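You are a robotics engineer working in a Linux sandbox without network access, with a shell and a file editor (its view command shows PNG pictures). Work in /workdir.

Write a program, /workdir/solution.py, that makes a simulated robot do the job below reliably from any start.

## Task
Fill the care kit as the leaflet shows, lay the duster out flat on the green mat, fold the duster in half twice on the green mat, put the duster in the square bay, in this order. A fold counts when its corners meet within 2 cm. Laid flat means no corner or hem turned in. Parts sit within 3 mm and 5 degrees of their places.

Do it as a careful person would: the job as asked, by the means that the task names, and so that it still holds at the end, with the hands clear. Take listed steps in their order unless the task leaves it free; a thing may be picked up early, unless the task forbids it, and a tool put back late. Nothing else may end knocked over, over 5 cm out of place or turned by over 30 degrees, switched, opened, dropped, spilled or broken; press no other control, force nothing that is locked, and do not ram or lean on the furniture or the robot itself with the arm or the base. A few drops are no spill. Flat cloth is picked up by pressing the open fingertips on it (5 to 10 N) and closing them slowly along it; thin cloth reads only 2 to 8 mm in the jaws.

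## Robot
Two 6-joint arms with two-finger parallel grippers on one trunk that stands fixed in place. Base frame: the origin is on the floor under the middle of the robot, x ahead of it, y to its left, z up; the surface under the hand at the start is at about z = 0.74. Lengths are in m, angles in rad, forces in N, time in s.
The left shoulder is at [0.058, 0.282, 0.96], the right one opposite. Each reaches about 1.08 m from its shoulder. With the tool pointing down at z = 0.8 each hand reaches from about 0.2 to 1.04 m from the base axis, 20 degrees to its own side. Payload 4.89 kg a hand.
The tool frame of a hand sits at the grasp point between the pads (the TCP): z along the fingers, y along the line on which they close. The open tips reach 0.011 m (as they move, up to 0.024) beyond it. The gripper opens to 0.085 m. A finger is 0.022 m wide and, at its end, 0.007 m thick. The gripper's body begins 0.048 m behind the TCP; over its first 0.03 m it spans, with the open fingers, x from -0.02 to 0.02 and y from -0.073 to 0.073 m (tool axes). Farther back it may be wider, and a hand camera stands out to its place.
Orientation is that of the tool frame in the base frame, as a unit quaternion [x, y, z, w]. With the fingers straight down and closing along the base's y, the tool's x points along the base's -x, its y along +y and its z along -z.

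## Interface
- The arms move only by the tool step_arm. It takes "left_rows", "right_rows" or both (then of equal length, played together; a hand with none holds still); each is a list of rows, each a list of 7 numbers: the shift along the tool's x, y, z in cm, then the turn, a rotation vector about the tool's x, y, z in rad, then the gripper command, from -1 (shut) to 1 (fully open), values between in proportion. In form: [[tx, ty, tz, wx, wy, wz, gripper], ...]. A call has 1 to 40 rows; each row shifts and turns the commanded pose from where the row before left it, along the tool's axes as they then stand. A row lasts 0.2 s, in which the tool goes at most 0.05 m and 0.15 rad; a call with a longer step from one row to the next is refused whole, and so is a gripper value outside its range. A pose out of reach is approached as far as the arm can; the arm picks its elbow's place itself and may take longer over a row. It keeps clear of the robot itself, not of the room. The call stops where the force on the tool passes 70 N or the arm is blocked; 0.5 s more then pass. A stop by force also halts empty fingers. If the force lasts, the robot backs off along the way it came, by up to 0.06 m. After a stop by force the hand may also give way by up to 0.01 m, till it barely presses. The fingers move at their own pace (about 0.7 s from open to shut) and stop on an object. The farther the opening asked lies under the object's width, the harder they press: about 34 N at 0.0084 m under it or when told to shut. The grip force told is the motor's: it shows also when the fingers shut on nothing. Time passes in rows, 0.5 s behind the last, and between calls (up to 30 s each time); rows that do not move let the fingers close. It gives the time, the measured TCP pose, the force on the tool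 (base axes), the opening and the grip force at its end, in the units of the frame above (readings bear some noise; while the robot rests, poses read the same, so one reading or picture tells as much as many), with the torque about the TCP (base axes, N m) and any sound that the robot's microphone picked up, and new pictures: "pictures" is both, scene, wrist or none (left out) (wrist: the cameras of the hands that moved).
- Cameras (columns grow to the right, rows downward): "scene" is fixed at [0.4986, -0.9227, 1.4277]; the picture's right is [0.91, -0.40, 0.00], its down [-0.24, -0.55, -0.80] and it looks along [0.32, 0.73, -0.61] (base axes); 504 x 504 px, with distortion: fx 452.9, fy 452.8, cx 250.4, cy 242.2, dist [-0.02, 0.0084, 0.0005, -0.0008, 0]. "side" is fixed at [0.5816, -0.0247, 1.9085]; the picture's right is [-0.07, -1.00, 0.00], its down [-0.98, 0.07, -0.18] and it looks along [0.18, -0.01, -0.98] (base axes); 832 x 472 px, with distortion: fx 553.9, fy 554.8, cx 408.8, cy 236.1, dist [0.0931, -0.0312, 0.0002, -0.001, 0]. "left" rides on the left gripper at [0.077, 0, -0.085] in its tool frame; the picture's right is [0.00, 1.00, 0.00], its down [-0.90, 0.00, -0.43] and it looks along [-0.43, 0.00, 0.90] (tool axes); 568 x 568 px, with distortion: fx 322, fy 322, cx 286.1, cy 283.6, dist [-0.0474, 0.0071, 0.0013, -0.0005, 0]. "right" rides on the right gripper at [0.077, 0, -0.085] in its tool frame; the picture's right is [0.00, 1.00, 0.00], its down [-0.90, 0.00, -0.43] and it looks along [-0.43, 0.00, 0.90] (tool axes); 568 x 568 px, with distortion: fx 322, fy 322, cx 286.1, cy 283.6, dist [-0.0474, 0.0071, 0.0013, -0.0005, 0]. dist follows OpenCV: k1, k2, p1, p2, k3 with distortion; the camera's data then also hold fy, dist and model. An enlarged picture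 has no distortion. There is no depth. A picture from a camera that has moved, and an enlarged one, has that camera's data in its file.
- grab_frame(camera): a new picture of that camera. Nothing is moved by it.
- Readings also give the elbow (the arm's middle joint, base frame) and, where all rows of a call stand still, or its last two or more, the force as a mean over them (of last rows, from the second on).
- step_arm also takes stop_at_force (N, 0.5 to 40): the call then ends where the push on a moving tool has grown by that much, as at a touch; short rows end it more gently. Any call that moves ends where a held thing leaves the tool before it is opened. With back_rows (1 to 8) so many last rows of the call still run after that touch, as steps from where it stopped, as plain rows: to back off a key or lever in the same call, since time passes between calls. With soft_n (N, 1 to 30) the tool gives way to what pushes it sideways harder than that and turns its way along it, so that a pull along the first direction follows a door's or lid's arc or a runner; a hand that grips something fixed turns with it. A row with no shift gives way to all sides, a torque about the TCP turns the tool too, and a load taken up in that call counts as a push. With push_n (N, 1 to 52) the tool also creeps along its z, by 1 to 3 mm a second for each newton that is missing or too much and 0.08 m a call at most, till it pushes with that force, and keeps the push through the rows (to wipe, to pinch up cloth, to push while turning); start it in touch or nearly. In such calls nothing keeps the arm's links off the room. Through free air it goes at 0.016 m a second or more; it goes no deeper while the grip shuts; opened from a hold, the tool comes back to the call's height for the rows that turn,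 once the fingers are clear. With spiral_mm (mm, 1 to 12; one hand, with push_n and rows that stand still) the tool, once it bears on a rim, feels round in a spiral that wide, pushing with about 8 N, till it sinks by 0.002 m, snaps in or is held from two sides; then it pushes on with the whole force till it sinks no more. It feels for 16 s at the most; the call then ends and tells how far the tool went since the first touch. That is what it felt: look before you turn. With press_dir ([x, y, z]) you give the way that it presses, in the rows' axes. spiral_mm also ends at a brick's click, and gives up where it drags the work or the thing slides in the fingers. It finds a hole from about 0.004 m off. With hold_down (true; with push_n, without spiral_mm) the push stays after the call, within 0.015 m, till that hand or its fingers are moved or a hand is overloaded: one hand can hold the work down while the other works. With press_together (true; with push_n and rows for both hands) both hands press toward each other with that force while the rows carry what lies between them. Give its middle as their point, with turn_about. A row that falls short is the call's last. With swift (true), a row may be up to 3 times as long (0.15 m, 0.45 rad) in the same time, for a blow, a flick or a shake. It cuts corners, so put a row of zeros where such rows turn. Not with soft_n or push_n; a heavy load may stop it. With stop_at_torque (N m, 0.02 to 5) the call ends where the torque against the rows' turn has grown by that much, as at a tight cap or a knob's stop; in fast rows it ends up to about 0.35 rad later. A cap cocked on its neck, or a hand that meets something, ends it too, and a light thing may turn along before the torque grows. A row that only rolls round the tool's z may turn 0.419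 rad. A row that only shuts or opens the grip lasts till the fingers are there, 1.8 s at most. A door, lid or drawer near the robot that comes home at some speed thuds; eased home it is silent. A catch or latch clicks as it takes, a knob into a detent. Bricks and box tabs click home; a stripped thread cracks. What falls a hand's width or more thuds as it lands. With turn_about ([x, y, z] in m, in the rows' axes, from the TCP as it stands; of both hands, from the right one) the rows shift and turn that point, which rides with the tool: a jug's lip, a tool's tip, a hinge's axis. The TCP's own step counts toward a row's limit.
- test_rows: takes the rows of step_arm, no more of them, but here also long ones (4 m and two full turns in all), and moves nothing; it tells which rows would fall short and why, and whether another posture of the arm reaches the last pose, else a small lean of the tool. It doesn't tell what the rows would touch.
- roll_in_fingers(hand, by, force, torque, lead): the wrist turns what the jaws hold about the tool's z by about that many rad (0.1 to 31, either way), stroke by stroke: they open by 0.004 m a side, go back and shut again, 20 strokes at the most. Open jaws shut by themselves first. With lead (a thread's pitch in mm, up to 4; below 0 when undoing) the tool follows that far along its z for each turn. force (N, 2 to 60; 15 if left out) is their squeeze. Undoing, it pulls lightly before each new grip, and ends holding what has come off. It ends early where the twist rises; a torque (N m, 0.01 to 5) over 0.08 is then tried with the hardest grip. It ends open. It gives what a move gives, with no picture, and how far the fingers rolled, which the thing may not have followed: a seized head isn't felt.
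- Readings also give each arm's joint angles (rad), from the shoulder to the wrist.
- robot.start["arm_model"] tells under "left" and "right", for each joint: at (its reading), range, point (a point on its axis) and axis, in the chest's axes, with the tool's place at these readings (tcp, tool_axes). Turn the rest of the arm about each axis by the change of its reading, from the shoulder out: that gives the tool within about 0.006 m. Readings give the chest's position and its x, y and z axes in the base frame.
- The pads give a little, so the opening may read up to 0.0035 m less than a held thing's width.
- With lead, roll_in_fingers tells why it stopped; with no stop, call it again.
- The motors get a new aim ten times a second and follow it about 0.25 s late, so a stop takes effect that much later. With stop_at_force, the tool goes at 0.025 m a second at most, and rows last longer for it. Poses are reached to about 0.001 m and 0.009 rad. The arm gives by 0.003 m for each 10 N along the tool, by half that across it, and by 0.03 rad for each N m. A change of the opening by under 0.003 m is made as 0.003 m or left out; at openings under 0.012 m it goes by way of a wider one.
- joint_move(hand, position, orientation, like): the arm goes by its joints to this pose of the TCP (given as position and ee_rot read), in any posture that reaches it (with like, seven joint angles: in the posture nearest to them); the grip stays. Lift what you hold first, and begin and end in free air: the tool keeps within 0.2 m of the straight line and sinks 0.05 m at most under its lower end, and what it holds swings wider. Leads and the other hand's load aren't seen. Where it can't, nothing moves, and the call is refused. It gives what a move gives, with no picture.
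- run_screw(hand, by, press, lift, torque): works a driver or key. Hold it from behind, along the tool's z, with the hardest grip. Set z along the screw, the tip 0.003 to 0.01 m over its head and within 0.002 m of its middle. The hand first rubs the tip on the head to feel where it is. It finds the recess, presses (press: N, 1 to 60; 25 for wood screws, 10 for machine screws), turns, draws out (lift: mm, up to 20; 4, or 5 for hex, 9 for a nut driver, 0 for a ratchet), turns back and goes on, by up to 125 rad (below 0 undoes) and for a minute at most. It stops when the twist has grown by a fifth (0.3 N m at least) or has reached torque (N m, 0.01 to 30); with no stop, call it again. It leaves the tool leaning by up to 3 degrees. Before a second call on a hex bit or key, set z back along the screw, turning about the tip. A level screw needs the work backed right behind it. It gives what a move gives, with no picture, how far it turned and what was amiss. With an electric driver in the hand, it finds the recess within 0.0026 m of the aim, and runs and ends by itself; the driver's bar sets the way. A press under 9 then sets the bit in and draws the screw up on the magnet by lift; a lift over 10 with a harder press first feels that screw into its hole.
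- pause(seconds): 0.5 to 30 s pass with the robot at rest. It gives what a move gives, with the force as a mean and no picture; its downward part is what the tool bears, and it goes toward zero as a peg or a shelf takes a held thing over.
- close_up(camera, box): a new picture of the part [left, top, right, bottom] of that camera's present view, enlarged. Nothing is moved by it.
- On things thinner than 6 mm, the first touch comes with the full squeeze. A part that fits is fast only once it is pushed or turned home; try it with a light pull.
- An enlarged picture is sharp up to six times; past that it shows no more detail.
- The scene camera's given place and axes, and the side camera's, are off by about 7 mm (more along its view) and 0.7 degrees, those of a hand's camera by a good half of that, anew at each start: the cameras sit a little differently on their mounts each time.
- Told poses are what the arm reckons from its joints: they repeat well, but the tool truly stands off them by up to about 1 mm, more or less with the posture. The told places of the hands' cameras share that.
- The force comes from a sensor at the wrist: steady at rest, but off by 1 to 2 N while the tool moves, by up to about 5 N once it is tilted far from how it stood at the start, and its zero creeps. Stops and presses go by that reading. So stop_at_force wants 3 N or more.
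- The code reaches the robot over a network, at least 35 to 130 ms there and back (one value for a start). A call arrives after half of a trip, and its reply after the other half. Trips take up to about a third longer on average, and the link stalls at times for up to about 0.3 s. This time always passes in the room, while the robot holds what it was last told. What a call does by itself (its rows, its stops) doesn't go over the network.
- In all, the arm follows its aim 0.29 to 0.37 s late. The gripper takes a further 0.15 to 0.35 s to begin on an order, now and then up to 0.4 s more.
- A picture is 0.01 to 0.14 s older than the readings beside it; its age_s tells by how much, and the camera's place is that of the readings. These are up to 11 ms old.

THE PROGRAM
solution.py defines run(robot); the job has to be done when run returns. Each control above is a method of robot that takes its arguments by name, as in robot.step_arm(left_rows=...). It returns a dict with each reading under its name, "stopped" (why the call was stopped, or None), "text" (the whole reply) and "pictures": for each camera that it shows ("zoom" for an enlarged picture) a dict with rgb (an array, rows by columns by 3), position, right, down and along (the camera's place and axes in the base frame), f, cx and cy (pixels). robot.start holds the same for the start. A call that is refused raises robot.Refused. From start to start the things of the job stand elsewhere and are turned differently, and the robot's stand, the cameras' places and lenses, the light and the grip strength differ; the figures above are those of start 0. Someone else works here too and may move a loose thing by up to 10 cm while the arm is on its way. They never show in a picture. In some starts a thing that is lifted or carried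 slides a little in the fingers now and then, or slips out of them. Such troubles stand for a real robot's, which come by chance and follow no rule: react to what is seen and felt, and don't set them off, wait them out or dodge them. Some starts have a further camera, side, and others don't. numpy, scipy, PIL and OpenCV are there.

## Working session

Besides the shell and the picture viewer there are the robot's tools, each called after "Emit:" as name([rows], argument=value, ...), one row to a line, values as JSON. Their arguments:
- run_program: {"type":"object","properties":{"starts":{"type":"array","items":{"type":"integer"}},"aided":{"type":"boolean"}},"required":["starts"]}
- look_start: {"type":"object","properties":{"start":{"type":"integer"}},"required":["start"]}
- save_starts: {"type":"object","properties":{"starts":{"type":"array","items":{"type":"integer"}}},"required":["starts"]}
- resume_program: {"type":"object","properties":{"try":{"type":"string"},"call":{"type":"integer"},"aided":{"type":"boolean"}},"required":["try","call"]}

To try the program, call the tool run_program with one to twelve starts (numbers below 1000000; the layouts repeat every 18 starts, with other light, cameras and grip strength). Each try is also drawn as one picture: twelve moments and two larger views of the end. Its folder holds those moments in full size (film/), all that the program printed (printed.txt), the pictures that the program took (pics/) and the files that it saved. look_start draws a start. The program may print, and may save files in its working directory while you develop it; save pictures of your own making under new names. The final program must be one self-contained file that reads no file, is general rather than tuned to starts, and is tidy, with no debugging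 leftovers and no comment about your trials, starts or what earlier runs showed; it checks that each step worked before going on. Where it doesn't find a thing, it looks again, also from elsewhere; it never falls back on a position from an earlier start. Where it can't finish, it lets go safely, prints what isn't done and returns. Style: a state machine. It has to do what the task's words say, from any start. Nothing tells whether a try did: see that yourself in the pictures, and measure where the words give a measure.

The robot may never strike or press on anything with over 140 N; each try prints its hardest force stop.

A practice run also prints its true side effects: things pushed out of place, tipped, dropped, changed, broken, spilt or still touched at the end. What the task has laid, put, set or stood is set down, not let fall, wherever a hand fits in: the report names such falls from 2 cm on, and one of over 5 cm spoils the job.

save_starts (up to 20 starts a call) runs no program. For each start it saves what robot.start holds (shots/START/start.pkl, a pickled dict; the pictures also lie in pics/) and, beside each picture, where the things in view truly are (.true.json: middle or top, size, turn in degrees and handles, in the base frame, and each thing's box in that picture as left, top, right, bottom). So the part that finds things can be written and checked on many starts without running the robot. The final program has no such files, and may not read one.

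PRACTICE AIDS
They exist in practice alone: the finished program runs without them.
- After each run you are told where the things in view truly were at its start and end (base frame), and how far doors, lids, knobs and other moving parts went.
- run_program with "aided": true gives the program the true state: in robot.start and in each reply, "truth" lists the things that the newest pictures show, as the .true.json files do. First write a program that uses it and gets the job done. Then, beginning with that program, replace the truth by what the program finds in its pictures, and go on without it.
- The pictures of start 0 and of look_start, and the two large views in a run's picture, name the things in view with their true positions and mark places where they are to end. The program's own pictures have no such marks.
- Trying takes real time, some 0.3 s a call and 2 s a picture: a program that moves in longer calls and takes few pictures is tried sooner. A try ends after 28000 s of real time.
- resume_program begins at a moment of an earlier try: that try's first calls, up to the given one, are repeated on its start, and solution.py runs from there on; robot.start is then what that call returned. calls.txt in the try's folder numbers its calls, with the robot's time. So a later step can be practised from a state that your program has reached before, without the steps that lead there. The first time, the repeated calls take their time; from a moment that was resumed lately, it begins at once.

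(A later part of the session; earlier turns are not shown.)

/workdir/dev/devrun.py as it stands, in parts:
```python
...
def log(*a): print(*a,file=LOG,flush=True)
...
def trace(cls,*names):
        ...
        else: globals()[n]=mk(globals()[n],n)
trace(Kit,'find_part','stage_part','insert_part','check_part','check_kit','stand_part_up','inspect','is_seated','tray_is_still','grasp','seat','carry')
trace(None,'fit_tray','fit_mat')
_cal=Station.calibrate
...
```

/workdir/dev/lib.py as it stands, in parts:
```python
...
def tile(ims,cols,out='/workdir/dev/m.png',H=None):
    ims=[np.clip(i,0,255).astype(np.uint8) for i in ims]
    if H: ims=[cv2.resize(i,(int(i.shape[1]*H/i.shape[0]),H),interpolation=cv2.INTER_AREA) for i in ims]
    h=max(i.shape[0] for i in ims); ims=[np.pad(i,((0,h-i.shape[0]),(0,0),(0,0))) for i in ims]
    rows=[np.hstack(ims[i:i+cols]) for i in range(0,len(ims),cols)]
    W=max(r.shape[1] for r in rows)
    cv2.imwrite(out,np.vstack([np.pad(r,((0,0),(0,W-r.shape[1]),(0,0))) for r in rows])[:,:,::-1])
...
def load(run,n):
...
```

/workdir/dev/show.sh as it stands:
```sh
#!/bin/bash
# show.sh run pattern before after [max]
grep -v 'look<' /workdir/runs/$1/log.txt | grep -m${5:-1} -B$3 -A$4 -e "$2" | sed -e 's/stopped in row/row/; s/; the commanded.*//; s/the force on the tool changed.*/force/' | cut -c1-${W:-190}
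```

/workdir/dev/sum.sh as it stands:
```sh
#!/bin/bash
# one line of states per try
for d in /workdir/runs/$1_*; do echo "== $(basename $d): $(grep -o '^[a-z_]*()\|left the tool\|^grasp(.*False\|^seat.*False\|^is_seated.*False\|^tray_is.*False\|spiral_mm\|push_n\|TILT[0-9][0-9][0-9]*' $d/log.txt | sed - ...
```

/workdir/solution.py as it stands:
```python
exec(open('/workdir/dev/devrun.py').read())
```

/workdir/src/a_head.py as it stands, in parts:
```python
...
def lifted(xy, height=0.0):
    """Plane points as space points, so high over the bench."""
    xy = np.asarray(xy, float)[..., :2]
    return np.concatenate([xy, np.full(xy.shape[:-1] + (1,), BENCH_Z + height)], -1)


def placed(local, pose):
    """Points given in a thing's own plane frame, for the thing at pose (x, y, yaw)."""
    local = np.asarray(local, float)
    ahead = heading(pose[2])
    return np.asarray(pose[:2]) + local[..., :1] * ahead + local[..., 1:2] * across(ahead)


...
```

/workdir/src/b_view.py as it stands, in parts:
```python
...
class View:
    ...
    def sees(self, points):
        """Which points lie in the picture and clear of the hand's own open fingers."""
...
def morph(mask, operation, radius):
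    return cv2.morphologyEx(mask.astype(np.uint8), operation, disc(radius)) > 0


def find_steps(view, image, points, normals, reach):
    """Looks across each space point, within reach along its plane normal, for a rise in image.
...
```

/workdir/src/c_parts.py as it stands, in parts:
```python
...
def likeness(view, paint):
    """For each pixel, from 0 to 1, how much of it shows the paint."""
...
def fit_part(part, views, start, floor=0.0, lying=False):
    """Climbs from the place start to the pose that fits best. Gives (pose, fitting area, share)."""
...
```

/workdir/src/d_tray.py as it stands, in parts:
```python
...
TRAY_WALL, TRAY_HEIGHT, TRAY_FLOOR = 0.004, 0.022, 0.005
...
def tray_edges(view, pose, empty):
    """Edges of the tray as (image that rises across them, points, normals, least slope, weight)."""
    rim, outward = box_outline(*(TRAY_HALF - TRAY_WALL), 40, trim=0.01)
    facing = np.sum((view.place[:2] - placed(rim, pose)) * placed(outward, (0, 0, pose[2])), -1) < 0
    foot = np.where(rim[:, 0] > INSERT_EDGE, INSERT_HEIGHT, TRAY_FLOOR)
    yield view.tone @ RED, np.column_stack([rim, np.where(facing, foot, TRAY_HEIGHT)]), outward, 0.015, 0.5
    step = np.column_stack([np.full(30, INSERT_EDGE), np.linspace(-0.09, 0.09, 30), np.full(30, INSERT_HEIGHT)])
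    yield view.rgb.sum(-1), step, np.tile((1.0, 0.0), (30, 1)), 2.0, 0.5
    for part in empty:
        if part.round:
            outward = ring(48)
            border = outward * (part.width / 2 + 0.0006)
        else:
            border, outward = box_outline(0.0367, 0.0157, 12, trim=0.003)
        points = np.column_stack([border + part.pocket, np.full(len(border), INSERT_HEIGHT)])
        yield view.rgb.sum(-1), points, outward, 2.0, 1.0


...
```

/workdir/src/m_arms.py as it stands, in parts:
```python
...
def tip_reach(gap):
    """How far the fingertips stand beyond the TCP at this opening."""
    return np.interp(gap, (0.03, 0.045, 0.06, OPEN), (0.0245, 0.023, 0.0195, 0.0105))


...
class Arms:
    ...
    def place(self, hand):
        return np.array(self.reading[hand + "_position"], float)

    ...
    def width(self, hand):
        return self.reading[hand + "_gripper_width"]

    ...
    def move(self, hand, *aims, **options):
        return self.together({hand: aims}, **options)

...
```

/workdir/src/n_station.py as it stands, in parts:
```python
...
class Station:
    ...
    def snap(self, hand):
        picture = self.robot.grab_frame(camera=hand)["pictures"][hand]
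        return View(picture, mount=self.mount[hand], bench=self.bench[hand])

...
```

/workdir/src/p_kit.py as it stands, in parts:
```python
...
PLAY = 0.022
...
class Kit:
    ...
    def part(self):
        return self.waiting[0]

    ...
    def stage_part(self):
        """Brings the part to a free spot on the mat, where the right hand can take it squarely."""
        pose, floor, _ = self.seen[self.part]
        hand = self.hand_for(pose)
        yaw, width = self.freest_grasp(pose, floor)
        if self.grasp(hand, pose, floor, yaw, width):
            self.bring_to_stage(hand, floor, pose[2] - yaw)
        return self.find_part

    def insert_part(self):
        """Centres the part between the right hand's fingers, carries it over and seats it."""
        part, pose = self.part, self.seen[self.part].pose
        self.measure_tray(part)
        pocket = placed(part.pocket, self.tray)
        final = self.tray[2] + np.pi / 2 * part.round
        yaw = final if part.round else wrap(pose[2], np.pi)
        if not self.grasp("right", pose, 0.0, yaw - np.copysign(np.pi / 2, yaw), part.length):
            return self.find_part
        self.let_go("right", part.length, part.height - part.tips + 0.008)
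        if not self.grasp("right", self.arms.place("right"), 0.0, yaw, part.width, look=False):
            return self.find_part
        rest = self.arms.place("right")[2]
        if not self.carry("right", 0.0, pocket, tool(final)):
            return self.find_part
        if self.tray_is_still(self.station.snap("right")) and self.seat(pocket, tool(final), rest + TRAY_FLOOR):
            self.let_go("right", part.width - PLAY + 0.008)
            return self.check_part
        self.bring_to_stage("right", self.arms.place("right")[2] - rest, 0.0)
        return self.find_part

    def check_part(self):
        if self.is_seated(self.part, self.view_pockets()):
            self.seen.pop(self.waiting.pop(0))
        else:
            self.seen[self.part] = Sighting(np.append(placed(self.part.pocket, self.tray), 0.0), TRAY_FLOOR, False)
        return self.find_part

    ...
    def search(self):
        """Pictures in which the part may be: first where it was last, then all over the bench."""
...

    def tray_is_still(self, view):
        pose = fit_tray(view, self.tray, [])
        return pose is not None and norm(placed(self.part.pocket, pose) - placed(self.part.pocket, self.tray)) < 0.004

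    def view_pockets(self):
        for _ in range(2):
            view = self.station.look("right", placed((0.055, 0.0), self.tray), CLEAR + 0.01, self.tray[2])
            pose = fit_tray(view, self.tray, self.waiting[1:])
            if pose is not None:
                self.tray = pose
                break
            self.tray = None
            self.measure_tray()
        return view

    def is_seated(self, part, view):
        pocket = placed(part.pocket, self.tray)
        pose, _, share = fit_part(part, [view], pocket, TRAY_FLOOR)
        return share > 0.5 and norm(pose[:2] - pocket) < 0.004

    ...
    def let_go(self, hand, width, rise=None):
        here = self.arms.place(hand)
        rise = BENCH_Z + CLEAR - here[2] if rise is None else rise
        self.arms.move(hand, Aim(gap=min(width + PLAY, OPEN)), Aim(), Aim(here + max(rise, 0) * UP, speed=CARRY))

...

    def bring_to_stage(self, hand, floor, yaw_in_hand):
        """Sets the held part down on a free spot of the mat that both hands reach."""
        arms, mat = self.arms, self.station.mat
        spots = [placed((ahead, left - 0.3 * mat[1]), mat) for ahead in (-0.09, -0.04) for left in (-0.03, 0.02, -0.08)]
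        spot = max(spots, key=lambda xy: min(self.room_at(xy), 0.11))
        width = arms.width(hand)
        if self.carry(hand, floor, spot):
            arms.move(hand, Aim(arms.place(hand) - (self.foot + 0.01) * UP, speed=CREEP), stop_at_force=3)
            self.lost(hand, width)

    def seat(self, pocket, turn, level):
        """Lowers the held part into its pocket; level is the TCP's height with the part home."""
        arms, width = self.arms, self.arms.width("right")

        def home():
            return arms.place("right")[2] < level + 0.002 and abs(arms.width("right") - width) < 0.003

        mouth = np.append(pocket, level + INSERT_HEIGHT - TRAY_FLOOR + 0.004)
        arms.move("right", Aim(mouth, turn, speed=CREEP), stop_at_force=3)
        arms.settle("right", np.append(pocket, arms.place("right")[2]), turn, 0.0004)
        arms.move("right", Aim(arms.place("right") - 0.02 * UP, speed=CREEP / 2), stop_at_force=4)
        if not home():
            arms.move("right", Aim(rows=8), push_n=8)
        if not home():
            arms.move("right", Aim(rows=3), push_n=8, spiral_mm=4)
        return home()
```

View /workdir/dev/m.png

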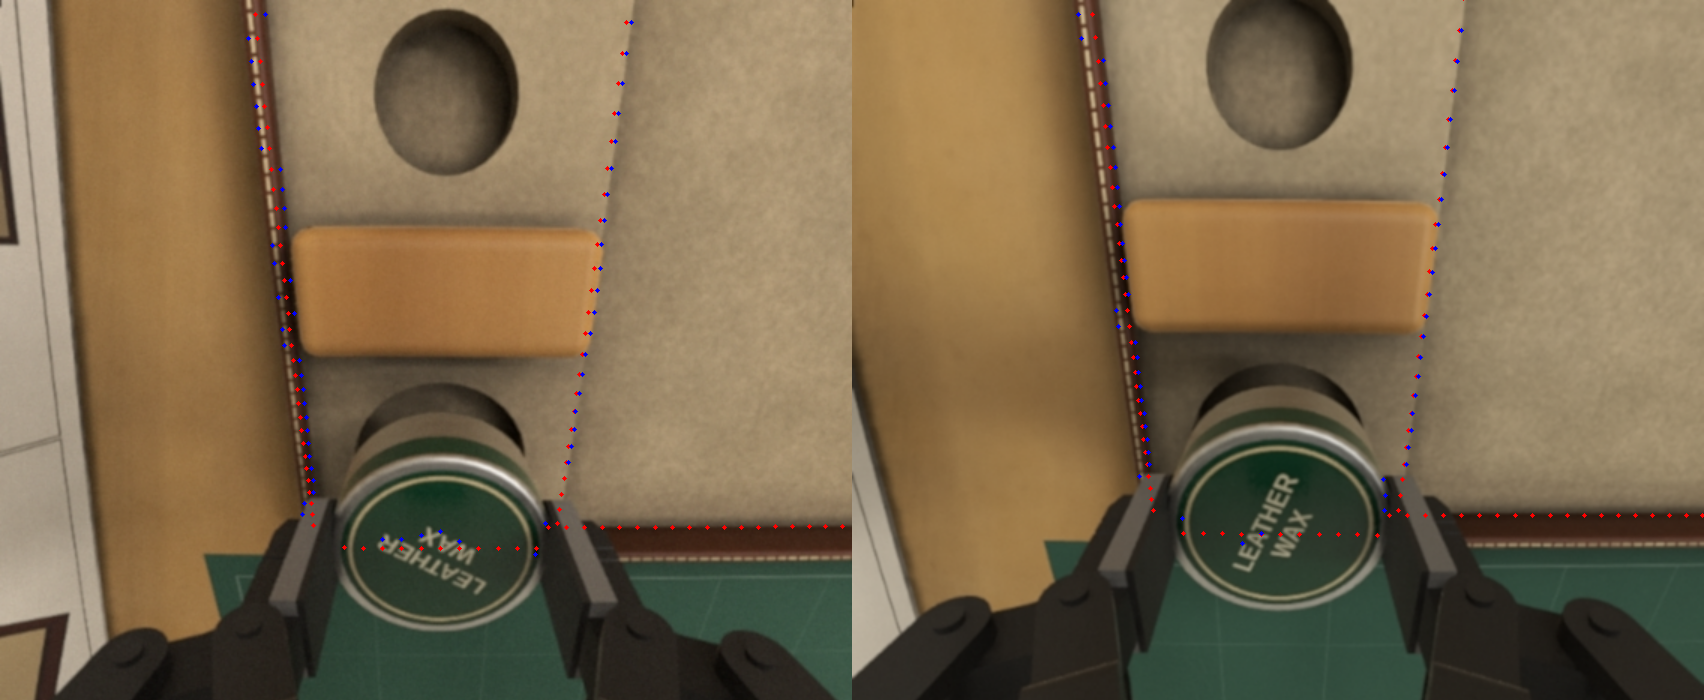

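```bash
cd /workdir; dev/show.sh 015_start0 'seat(.*False' 10 0 | grep pic;  dev/show.sh 015_start0 'seat(.*True' 8 0 | grep pic; python - <<'EOF'
s=open('/workdir/src/d_tray.py').read()
s=s.replace('''    yield view.tone @ RED, np.column_stack([rim, np.where(facing, foot, TRAY_HEIGHT)]), outward, 0.015, 0.5
''','''    not_felt = ~morph(np.abs(view.tone @ RED + 0.1) < 0.14, cv2.MORPH_OPEN, 3)
    yield not_felt, np.column_stack([rim, np.where(facing, foot, TRAY_HEIGHT)]), outward, 0.05, 0.3
''')
s+='''

def tray_is_at(view, pose):
    """Whether the walls in view are where the pose has them."""
    hits = seen = 0
    for image, local, normals, least, _ in tray_edges(view, pose, []):
        points = lifted(placed(local, pose)) + local[:, 2:] * UP
        hits += np.sum(find_steps(view, image, points, placed(normals, (0, 0, pose[2])), 0.0015)[1] > least)
        seen += np.sum(view.sees(points))
    return hits > 0.4 * seen
'''
open('/workdir/src/d_tray.py','w').write(s)
s=open('/workdir/src/p_kit.py').read()
a=s.index('    def tray_is_still'); b=s.index('    def view_pockets')
s=s[:a]+s[b:]
s=s.replace('self.tray_is_still(self.station.snap("right"))','tray_is_at(self.station.snap("right"), self.tray)')
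s=s.replace('''            self.let_go("right", part.width - PLAY + 0.008)
            return self.check_part''','''            self.let_go("right", part.width - 0.014, part.height - part.tips + 0.012)
            return self.check_part''')
s=s.replace('''        if self.is_seated(self.part, self.view_pockets()):
''','''        """Presses lightly on the part: it is home if its top is at the right height, over its pocket."""
        top = BENCH_Z + TRAY_FLOOR + self.part.height + tip_reach(SHUT)
        self.arms.move("right", Aim(gap=SHUT))
        self.arms.move("right", Aim([*self.arms.place("right")[:2], top - 0.004], speed=CREEP / 2), stop_at_force=5)
        low_enough = self.arms.place("right")[2] < top + 0.0025
        if self.is_seated(self.part, self.view_pockets()) and low_enough:
''')
s=s.replace('''        def home():
            return arms.place("right")[2] < level + 0.002 and abs(arms.width("right") - width) < 0.003
''','''        def sunk():
            return arms.place("right")[2] < level + 0.007 and abs(arms.width("right") - width) < 0.003
''').replace('if not home():','if not sunk():').replace('return home()','return sunk()')
s=s.replace('''        self.bring_to_stage("right", self.arms.place("right")[2] - rest, 0.0)''','''        self.bring_to_stage("right", self.arms.place("right")[2] - rest)''').replace('self.bring_to_stage(hand, floor, pose[2] - yaw)','self.bring_to_stage(hand, floor)').replace('def bring_to_stage(self, hand, floor, yaw_in_hand)','def bring_to_stage(self, hand, floor)')
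open('/workdir/src/p_kit.py','w').write(s)
s=open('/workdir/dev/devrun.py').read()
s=s.replace("'tray_is_still',","").replace("trace(None,'fit_tray',","trace(None,'tray_is_at','fit_tray',")
open('/workdir/dev/devrun.py','w').write(s)
EOF
python dev/t_tray2.py 2>&1 | grep -v -i 'warn\|return \|ret = ' | tail -7
cat > dev/v5.py <<'EOF'
exec(open('/workdir/dev/lib.py').read())
for run,c in (('015_start8',-0.42),('015_start17',-0.22),('015_start3',-0.27)):
  L=open('/workdir/runs/%s/log.txt'%run).read().split('\n')
  for i in [i for i,l in enumerate(L) if l.startswith('tray_is_still')][:2]:
    v=load(run,int(re.search(r'#(\d+)',L[i-2]).group(1))); p=np.array(ast.literal_eval(re.search(r'\[.*?\]',L[i-1]).group(0)))
    print([int(tray_is_at(v,p+d)) for d in ([0,0,0],[0.001,0.001,0],[-0.001,-0.001,0],[0.005,0,0],[-0.005,0.005,0],[0,0.01,0],[0.03,0.03,0])])
EOF
python dev/v5.py
```

```text
   #61 pic right tin[0.717, 0.124, 0.753] brush[0.884, -0.412, 0.785] bottle[0.783, 0.352, 0.779] slicker[0.623, 0.407, 0.771] tray[0.78, -0.42, 0.751]
   #84 pic right tin[0.717, 0.124, 0.753] brush[0.884, -0.412, 0.785] bottle[0.783, 0.352, 0.779] slicker[0.623, 0.407, 0.771] tray[0.781, -0.42, 0.751]
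[-2. -2.  0.] [-1.7 -0.1  0.8] [-1.7 -0.2  2.3] [-0.7 -0.9 -0.3] [-0.8 -0.9  0.2] [-1.8  0.1  1.1] [-1.9  0.2  2.4] 0.9
[-2.  2.  0.] [0.3 1.2 0.5] [0.4 1.2 0.9] [ 0.4  0.9 -0. ] [0.4 0.9 0.9] [-0.   1.1  1.1] [-0.3  1.2  1.8] 0.8
[-3.  1.  2.] [-0.7  0.8  1.7] [-0.7  0.8  1.9] [-1.1  0.1  0.4] [-1.1  0.1  1.6] [-0.8  0.3  3.3] [-1.3  0.4  3.7] 0.9
(0, True) [-0.0172     nan -0.1475  0.557 ]
(1, True) [0.0911 0.0546 0.1248 0.1219]
(0, False) [0.26   0.2435 0.4364 0.8819]
(1, False) [-0.1221  0.037  -0.0133  0.1454]
[1, 1, 1, 1, 0, 0, 0]
[1, 1, 1, 0, 0, 1, 0]
[1, 1, 1, 1, 0, 0, 0]
[1, 1, 1, 0, 0, 1, 0]
[1, 1, 1, 1, 0, 0, 0]
[1, 0, 1, 0, 0, 1, 0]
```

Emit:
run_program(starts=[0,90,3,26,35], aided=true)

```text
start 0: the program ran to its end; ended at 395 s after 219 calls; force stops 0; side effects: none; picture: runs/016_start0/film.png
truly, at the start (base frame, m): wax tin middle [0.717, 0.124, 0.753], turned -7.0 degrees; horsehair brush middle [0.655, 0.313, 0.756], turned 100.0 degrees; balm bottle middle [0.783, 0.352, 0.779], turned 119.0 degrees; edge slicker middle [0.623, 0.407, 0.771], turned -7.0 degrees; duster middle [0.932, 0.204, 0.762], its own corners [[0.94, 0.323, 0.745], [0.909, 0.206, 0.741], [1.024, 0.117, 0.741], [0.875, 0.274, 0.76]], 20% lying open; green mat top [0.79, -0.11, 0.74], turned -90.0 degrees; square bay top [0.738, -0.42, 0.745], turned -90.0 degrees; care kit tray middle [0.78, -0.42, 0.751], turned -90.0 degrees
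truly, at the end (base frame, m): wax tin middle [0.883, -0.356, 0.758], turned -9.0 degrees; horsehair brush middle [0.884, -0.412, 0.761], turned 90.0 degrees; balm bottle middle [0.783, 0.352, 0.779], turned 119.0 degrees; edge slicker middle [0.883, -0.5, 0.776], turned -12.0 degrees; duster middle [0.932, 0.204, 0.762], its own corners [[0.94, 0.323, 0.745], [0.909, 0.206, 0.741], [1.024, 0.117, 0.741], [0.875, 0.274, 0.76]], 20% lying open; green mat top [0.79, -0.11, 0.74], turned -90.0 degrees; square bay top [0.737, -0.421, 0.745], turned -90.0 degrees; care kit tray middle [0.78, -0.421, 0.751], turned -90.0 degrees; door lever middle [0.389, 0.672, 1.021], turned to -0.0 degrees (shut 0.0, open 40.0)
truly, parts that move: door lever turns from 0 (shut) to 40 (open) degrees: -0 at the start, -0 to -0 on the way, -0 at the end
Not done: the slicker cannot be brought into its pocket

start 90: the program ran to its end; ended at 538 s after 305 calls; force stops 8, the hardest at 84 N; side effects: none; picture: runs/016_start90/film.png
truly, at the start (base frame, m): wax tin middle [0.717, 0.124, 0.753], turned -7.0 degrees; horsehair brush middle [0.655, 0.313, 0.756], turned 100.0 degrees; balm bottle middle [0.783, 0.352, 0.779], turned 119.0 degrees; edge slicker middle [0.623, 0.407, 0.771], turned -7.0 degrees; duster middle [0.932, 0.204, 0.762], its own corners [[0.94, 0.323, 0.745], [0.909, 0.206, 0.741], [1.024, 0.117, 0.741], [0.875, 0.274, 0.76]], 20% lying open; green mat top [0.79, -0.11, 0.74], turned -90.0 degrees; square bay top [0.738, -0.42, 0.745], turned -90.0 degrees; care kit tray middle [0.78, -0.42, 0.751], turned -90.0 degrees
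truly, at the end (base frame, m): wax tin middle [0.882, -0.353, 0.758], turned -9.0 degrees; horsehair brush middle [0.882, -0.41, 0.761], turned 90.0 degrees; balm bottle middle [0.783, 0.352, 0.779], turned 119.0 degrees; edge slicker middle [0.883, -0.498, 0.776], turned -7.0 degrees; duster middle [0.932, 0.204, 0.762], its own corners [[0.94, 0.323, 0.745], [0.909, 0.206, 0.741], [1.024, 0.117, 0.741], [0.875, 0.274, 0.76]], 20% lying open; green mat top [0.79, -0.11, 0.74], turned -90.0 degrees; square bay top [0.737, -0.42, 0.745], turned -90.0 degrees; care kit tray middle [0.78, -0.42, 0.751], turned -90.0 degrees
Not done: the slicker cannot be brought into its pocket

start 3: the program ran to its end; ended at 636 s after 328 calls; force stops 0; side effects: none; picture: runs/016_start3/film.png
truly, at the start (base frame, m): wax tin middle [0.725, 0.244, 0.753], turned -62.0 degrees; horsehair brush middle [0.645, 0.254, 0.756], turned 6.0 degrees; balm bottle middle [0.671, 0.442, 0.779], turned -17.0 degrees; edge slicker middle [0.757, 0.354, 0.771], turned 117.0 degrees; duster middle [0.907, 0.333, 0.762], its own corners [[0.869, 0.446, 0.741], [0.887, 0.329, 0.741], [0.985, 0.302, 0.742], [0.839, 0.326, 0.741]], 18% lying open; green mat top [0.79, 0.04, 0.74], turned -90.0 degrees; square bay top [0.738, -0.27, 0.745], turned -90.0 degrees; care kit tray middle [0.78, -0.27, 0.751], turned -90.0 degrees
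truly, at the end (base frame, m): wax tin middle [0.882, -0.202, 0.758], turned -82.0 degrees; horsehair brush middle [0.881, -0.259, 0.761], turned 90.0 degrees; balm bottle middle [0.671, 0.442, 0.779], turned -17.0 degrees; edge slicker middle [0.882, -0.348, 0.776], turned 124.0 degrees; duster middle [0.907, 0.333, 0.762], its own corners [[0.869, 0.446, 0.741], [0.887, 0.329, 0.741], [0.985, 0.302, 0.742], [0.839, 0.326, 0.741]], 18% lying open; green mat top [0.79, 0.04, 0.74], turned -90.0 degrees; square bay top [0.737, -0.269, 0.745], turned -90.0 degrees; care kit tray middle [0.779, -0.269, 0.751], turned -90.0 degrees; door lever middle [0.389, 0.822, 1.021], turned to -0.0 degrees (shut 0.0, open 40.0)
truly, parts that move: door lever turns from 0 (shut) to 40 (open) degrees: -0 at the start, -0 to -0 on the way, -0 at the end
Not done: the slicker cannot be brought into its pocket

start 26: the program ran to its end; ended at 364 s after 189 calls; force stops 0; side effects: none; picture: runs/016_start26/film.png
truly, at the start (base frame, m): wax tin middle [0.599, 0.109, 0.753], turned -32.0 degrees; horsehair brush middle [0.726, 0.311, 0.756], turned 166.0 degrees; balm bottle middle [0.708, 0.154, 0.779], turned -64.0 degrees; edge slicker middle [0.606, 0.276, 0.771], turned 16.0 degrees; duster middle [0.925, 0.159, 0.758], its own corners [[0.902, 0.267, 0.741], [0.908, 0.163, 0.741], [1.028, 0.046, 0.741], [0.827, 0.156, 0.741]], 31% lying open; green mat top [0.79, -0.11, 0.74], turned -90.0 degrees; square bay top [0.738, -0.42, 0.745], turned -90.0 degrees
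truly, at the end (base frame, m): wax tin middle [0.884, -0.354, 0.758], turned -31.0 degrees; horsehair brush middle [0.884, -0.412, 0.761], turned 90.0 degrees; balm bottle middle [0.708, 0.154, 0.779], turned -64.0 degrees; edge slicker middle [0.883, -0.499, 0.776], turned 15.0 degrees; duster middle [0.925, 0.159, 0.758], its own corners [[0.902, 0.267, 0.741], [0.908, 0.163, 0.741], [1.028, 0.046, 0.741], [0.827, 0.156, 0.741]], 31% lying open; green mat top [0.79, -0.11, 0.74], turned -90.0 degrees; square bay top [0.738, -0.42, 0.745], turned -90.0 degrees; care kit tray middle [0.78, -0.42, 0.751], turned -90.0 degrees
Not done: the slicker cannot be brought into its pocket

start 35: the program ran to its end; ended at 366 s after 200 calls; force stops 0; side effects: none; picture: runs/016_start35/film.png
truly, at the start (base frame, m): wax tin middle [0.643, 0.333, 0.753], turned -113.0 degrees; horsehair brush middle [0.741, 0.527, 0.756], turned -109.0 degrees; balm bottle middle [0.827, 0.547, 0.779], turned -77.0 degrees; edge slicker middle [0.606, 0.447, 0.771], turned 14.0 degrees; duster middle [0.877, 0.313, 0.76], its own corners [[0.825, 0.404, 0.741], [0.87, 0.322, 0.741], [0.99, 0.241, 0.741], [0.8, 0.305, 0.741]], 24% lying open; green mat top [0.79, 0.09, 0.74], turned -90.0 degrees; square bay top [0.738, -0.22, 0.745], turned -90.0 degrees; care kit tray middle [0.78, -0.22, 0.751], turned -90.0 degrees
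truly, at the end (base frame, m): wax tin middle [0.883, -0.154, 0.758], turned -113.0 degrees; horsehair brush middle [0.884, -0.21, 0.761], turned -90.0 degrees; balm bottle middle [0.827, 0.547, 0.779], turned -77.0 degrees; edge slicker middle [0.884, -0.298, 0.776], turned 10.0 degrees; duster middle [0.877, 0.313, 0.76], its own corners [[0.825, 0.404, 0.741], [0.87, 0.322, 0.741], [0.99, 0.241, 0.741], [0.8, 0.305, 0.741]], 24% lying open; green mat top [0.79, 0.09, 0.74], turned -90.0 degrees; square bay top [0.738, -0.22, 0.745], turned -90.0 degrees; care kit tray middle [0.78, -0.219, 0.751], turned -90.0 degrees; door lever middle [0.389, 0.872, 1.021], turned to -0.0 degrees (shut 0.0, open 40.0)
truly, parts that move: door lever turns from 0 (shut) to 40 (open) degrees: -0 at the start, -0 to -0 on the way, -0 at the end
Not done: the slicker cannot be brought into its pocket
```

```bash
cd /workdir; dev/sum.sh 016
```

```text
== 016_start0: stage left the tool insert stage push_n spiral_mm insert check push_n insert check stage insert is_seated-NO check grasp-NO stage grasp-NO stage grasp-NO stage grasp-NO stage grasp-NO stage grasp-NO stage grasp-NO stage grasp-NO stage grasp-NO stage grasp-NO stage 
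== 016_start26: grasp-NO stage push_n insert check push_n insert check stage insert is_seated-NO check grasp-NO stage grasp-NO stage grasp-NO stage grasp-NO stage grasp-NO stage grasp-NO stage grasp-NO stage grasp-NO stage grasp-NO stage grasp-NO stage 
== 016_start3: stage left the tool insert left the tool insert push_n insert check left the tool stage insert check stage insert is_seated-NO check grasp-NO stage grasp-NO stage insert is_seated-NO check stage push_n insert is_seated-NO check stage push_n spiral_mm insert is_seated-NO check stage push_n spiral_mm insert is_seated-NO check 
== 016_start35: stage push_n insert check grasp-NO stage push_n insert check stage push_n insert is_seated-NO check grasp-NO stage grasp-NO stage grasp-NO stage grasp-NO stage grasp-NO stage grasp-NO stage grasp-NO stage grasp-NO stage grasp-NO stage grasp-NO stage 
== 016_start90: left the tool stage grasp-NO insert grasp-NO insert grasp-NO insert grasp-NO insert grasp-NO insert grasp-NO insert grasp-NO insert left the tool stage insert check insert check stage insert is_seated-NO check grasp-NO stage grasp-NO stage grasp-NO stage grasp-NO stage grasp-NO stage grasp-NO stage grasp-NO stage grasp-NO stage grasp-NO stage grasp-NO stage 
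```

```bash
cd /workdir; dev/show.sh 016_start90 'left the' 1 32 | sed -e 's/tin\[[^]]*\] //; s/bottle\[[^]]*\]//; s/slicker\[[^]]*\]//; s/tray\[.*//' ; dev/show.sh 016_start26 'grasp(.*False' 4 0;  dev/show.sh 016_start35 'grasp(.*False' 4 0; dev/show.sh 016_start35 'check_part  r' 12 3| grep -v pic
cat > dev/v5.py <<'EOF'
exec(open('/workdir/dev/lib.py').read())
def before(run,pat,k=0):
  L=open('/workdir/runs/%s/log.txt'%run).read().split('\n'); i=[i for i,l in enumerate(L) if re.search(pat,l)][k]
  return load(run,int(re.search(r'#(\d+)',[l for l in L[:i] if ' pic ' in l][-1]).group(1)))
if __name__=='__main__':
  a=before('016_start26','is_seated.*False'); print(fit_part(PARTS[2],[a],np.array([0.883,-0.499]),0.005))
  b=before('016_start26','grasp\(.*False'); c=before('016_start35','grasp\(.*False')
  print(fit_part(PARTS[0],[b],np.array([0.726,0.311])),fit_part(PARTS[1],[c],np.array([0.643,0.333])))
  tile([a.rgb,b.rgb,c.rgb]+[likeness(v,p)[...,None]*np.ones(3)*255 for v,p in ((a,'rosewood'),(b,'beech'),(c,'lid'))],3,H=450)
EOF
python dev/v5.py 2>&1 | grep -v -i 'syntaxw\|before('
```

```text
   #25 t=44/73 rest<make_room<carry  r[0.62, -0.51, 0.9796] F[0.4, 0.6, 0.5] w85.2 
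   #26 t=46/76 carry<bring_to_stage  l[0.6453, 0.1947, 0.7959] F[0.2, 0.4, -0.3] w22.3 STOP row 8 (left hand): the held thing left the tool
   #27 t=48/80 let_go<lost<carry  l[0.6449, 0.1944, 0.8753] F[0.2, 0.2, -0.4] w54.5 
carry(left,0,[0.6998, -0.1073]) -> False
stage_part() -> find_part
   #30 pic right brush[0.647, 0.211, 0.756]  
   #33 pic right brush[0.647, 0.211, 0.756]  
inspect(brush,[0.6474, 0.2106, 3.3375],V) -> ([0.6475, 0.2108, 3.3312],0,False)
find_part() -> insert_part
   #35 pic right brush[0.647, 0.211, 0.756]   
fit_tray(V,[0.7798, -0.4201, 0.002],(brush,tin,slicker,bottle)) -> [0.7797, -0.4205, 0.002]
   #36 t=63/98 rest<make_room<grasp  l[0.6198, 0.2902, 0.9801] F[0.3, -0.1, 0.2] w54.5 
   #37 t=67/103 grasp<insert_part  r[0.6597, 0.1869, 0.8752] F[6.5, -16.9, 0.1] w85.2 
   #38 pic right brush[0.647, 0.211, 0.756]  
   #39 t=68/107 grasp<insert_part {'stop_at_force': 4} r[0.6572, 0.191, 0.8728] F[4.2, -4.1, -1.1] w85.2 
   #40 t=70/109 grasp<insert_part  r[0.6572, 0.1911, 0.8727] F[3.1, -3.6, -1.7] w66.0 
   #41 t=72/114 let_go<grasp  r[0.6564, 0.191, 0.8745] F[3.1, -2.1, -3.4] w85.2 
grasp(right,[0.6475, 0.2108, 3.3312],0,-1.381,0.076) -> False
insert_part() -> find_part
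   #44 pic right brush[0.647, 0.211, 0.756]  
   #47 pic right brush[0.647, 0.211, 0.756]  
inspect(brush,[0.6434, 0.2097, 3.325],V) -> ([0.646, 0.2107, 3.3312],0,False)
find_part() -> insert_part
   #49 pic right brush[0.647, 0.211, 0.756]   
fit_tray(V,[0.7797, -0.4205, 0.002],(brush,tin,slicker,bottle)) -> [0.78, -0.4201, 0.0018]
   #50 t=86/134 rest<make_room<grasp  l[0.6194, 0.2904, 0.9799] F[0.1, -0.7, -0.1] w54.0 
   #51 t=90/141 grasp<insert_part  r[0.6573, 0.1839, 0.8738] F[7.1, -14.0, 0.0] w85.2 
   #52 pic right brush[0.647, 0.211, 0.756]  
   #53 t=91/144 grasp<insert_part {'stop_at_force': 4} r[0.6566, 0.1848, 0.8719] F[7.9, -11.7, 2.2] w85.2 
   #54 t=92/147 grasp<insert_part  r[0.6569, 0.1861, 0.8721] F[7.5, -9.4, 1.2] w66.0 
   #55 t=94/148 let_go<grasp  r[0.6567, 0.1862, 0.874] F[8.4, -9.9, 0.3] w85.2 
grasp(right,[0.646, 0.2107, 3.3312],0,-1.381,0.076) -> False
insert_part() -> find_part
   #58 pic right brush[0.647, 0.211, 0.756]  
inspect(brush,[0.7254, 0.3115, 4.475],V) -> ([0.7252, 0.3119, 4.475],0,False)
find_part() -> stage_part
   #21 t=41/58 grasp<stage_part  l[0.7254, 0.3121, 0.8039] F[0.3, 0.0, 0.3] w54.3 
   #22 pic left tin[0.599, 0.109, 0.753] brush[0.681, 0.345, 0.756] bottle[0.708, 0.154, 0.779] slicker[0.606, 0.276, 0.771] tray[0.78, -0.42, 0.751]
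grasp(left,[0.7252, 0.3119, 4.475],0,1.333,0.032) -> False
inspect(tin,[0.6434, 0.3312, 0.0],V) -> ([0.6437, 0.3325, 0.0],0,False)
find_part() -> stage_part
   #59 t=108/153 grasp<stage_part  l[0.6434, 0.3326, 0.7945] F[-0.3, -0.2, 0.5] w77.2 
   #60 pic left tin[0.634, 0.409, 0.753] brush[0.884, -0.21, 0.761] bottle[0.827, 0.547, 0.779] slicker[0.606, 0.447, 0.771] tray[0.78, -0.22, 0.751]
grasp(left,[0.6437, 0.3325, 0.0],0,0,0.055) -> False
grasp(right,[0.6997, 0.0348, 0.7935],0,-0.3166,0.032) -> True
   #44 t=87/116 carry<insert_part  r[0.8836, -0.2092, 0.8142] F[0.0, 0.3, -0.1] w32.0 
carry(right,0,[0.8836, -0.21],R) -> True
tray_is_at(V,[0.7803, -0.2183, -0.003]) -> True
   #46 t=89/120 seat<insert_part {'stop_at_force': 3} r[0.884, -0.2099, 0.8016] F[0.4, 0.1, 0.3] w32.0 
   #47 t=90/123 settle<seat  r[0.8833, -0.2098, 0.8017] F[0.5, -0.7, 0.2] w32.0 
   #48 t=92/125 seat<insert_part {'stop_at_force': 4} r[0.8831, -0.2103, 0.7964] F[-0.6, -0.2, 0.8] w32.0 STOP row 6 (right hand): force
   #49 t=94/131 seat<insert_part {'push_n': 8} r[0.8832, -0.2103, 0.7859] F[-2.1, -0.6, 8.0] w32.0 
seat([0.8836, -0.21],R,0.786) -> True
   #50 t=96/134 let_go<insert_part  r[0.8836, -0.2103, 0.8093] F[0.6, -0.2, 0.0] w40.0 
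insert_part() -> check_part
   #51 t=97/136 check_part  r[0.8837, -0.2102, 0.8096] F[0.0, 0.2, 0.0] w0.0 
   #52 t=100/140 check_part {'stop_at_force': 5} r[0.8836, -0.2104, 0.8007] F[0.2, -0.4, 1.2] w0.0 STOP row 7 (right hand): force
fit_tray(V,[0.7803, -0.2183, -0.003],(tin,slicker,bottle)) -> [0.7804, -0.2185, -0.0028]
(array([ 0.8898, -0.5038,  0.    ]), np.float64(374.75837154071587), np.float64(0.912846829559728))
(array([0.81  , 0.3872, 1.2   ]), np.float64(0.0), np.float64(0.0)) (array([0.755, 0.333, 0.   ]), np.float64(0.0), np.float64(0.0))
```

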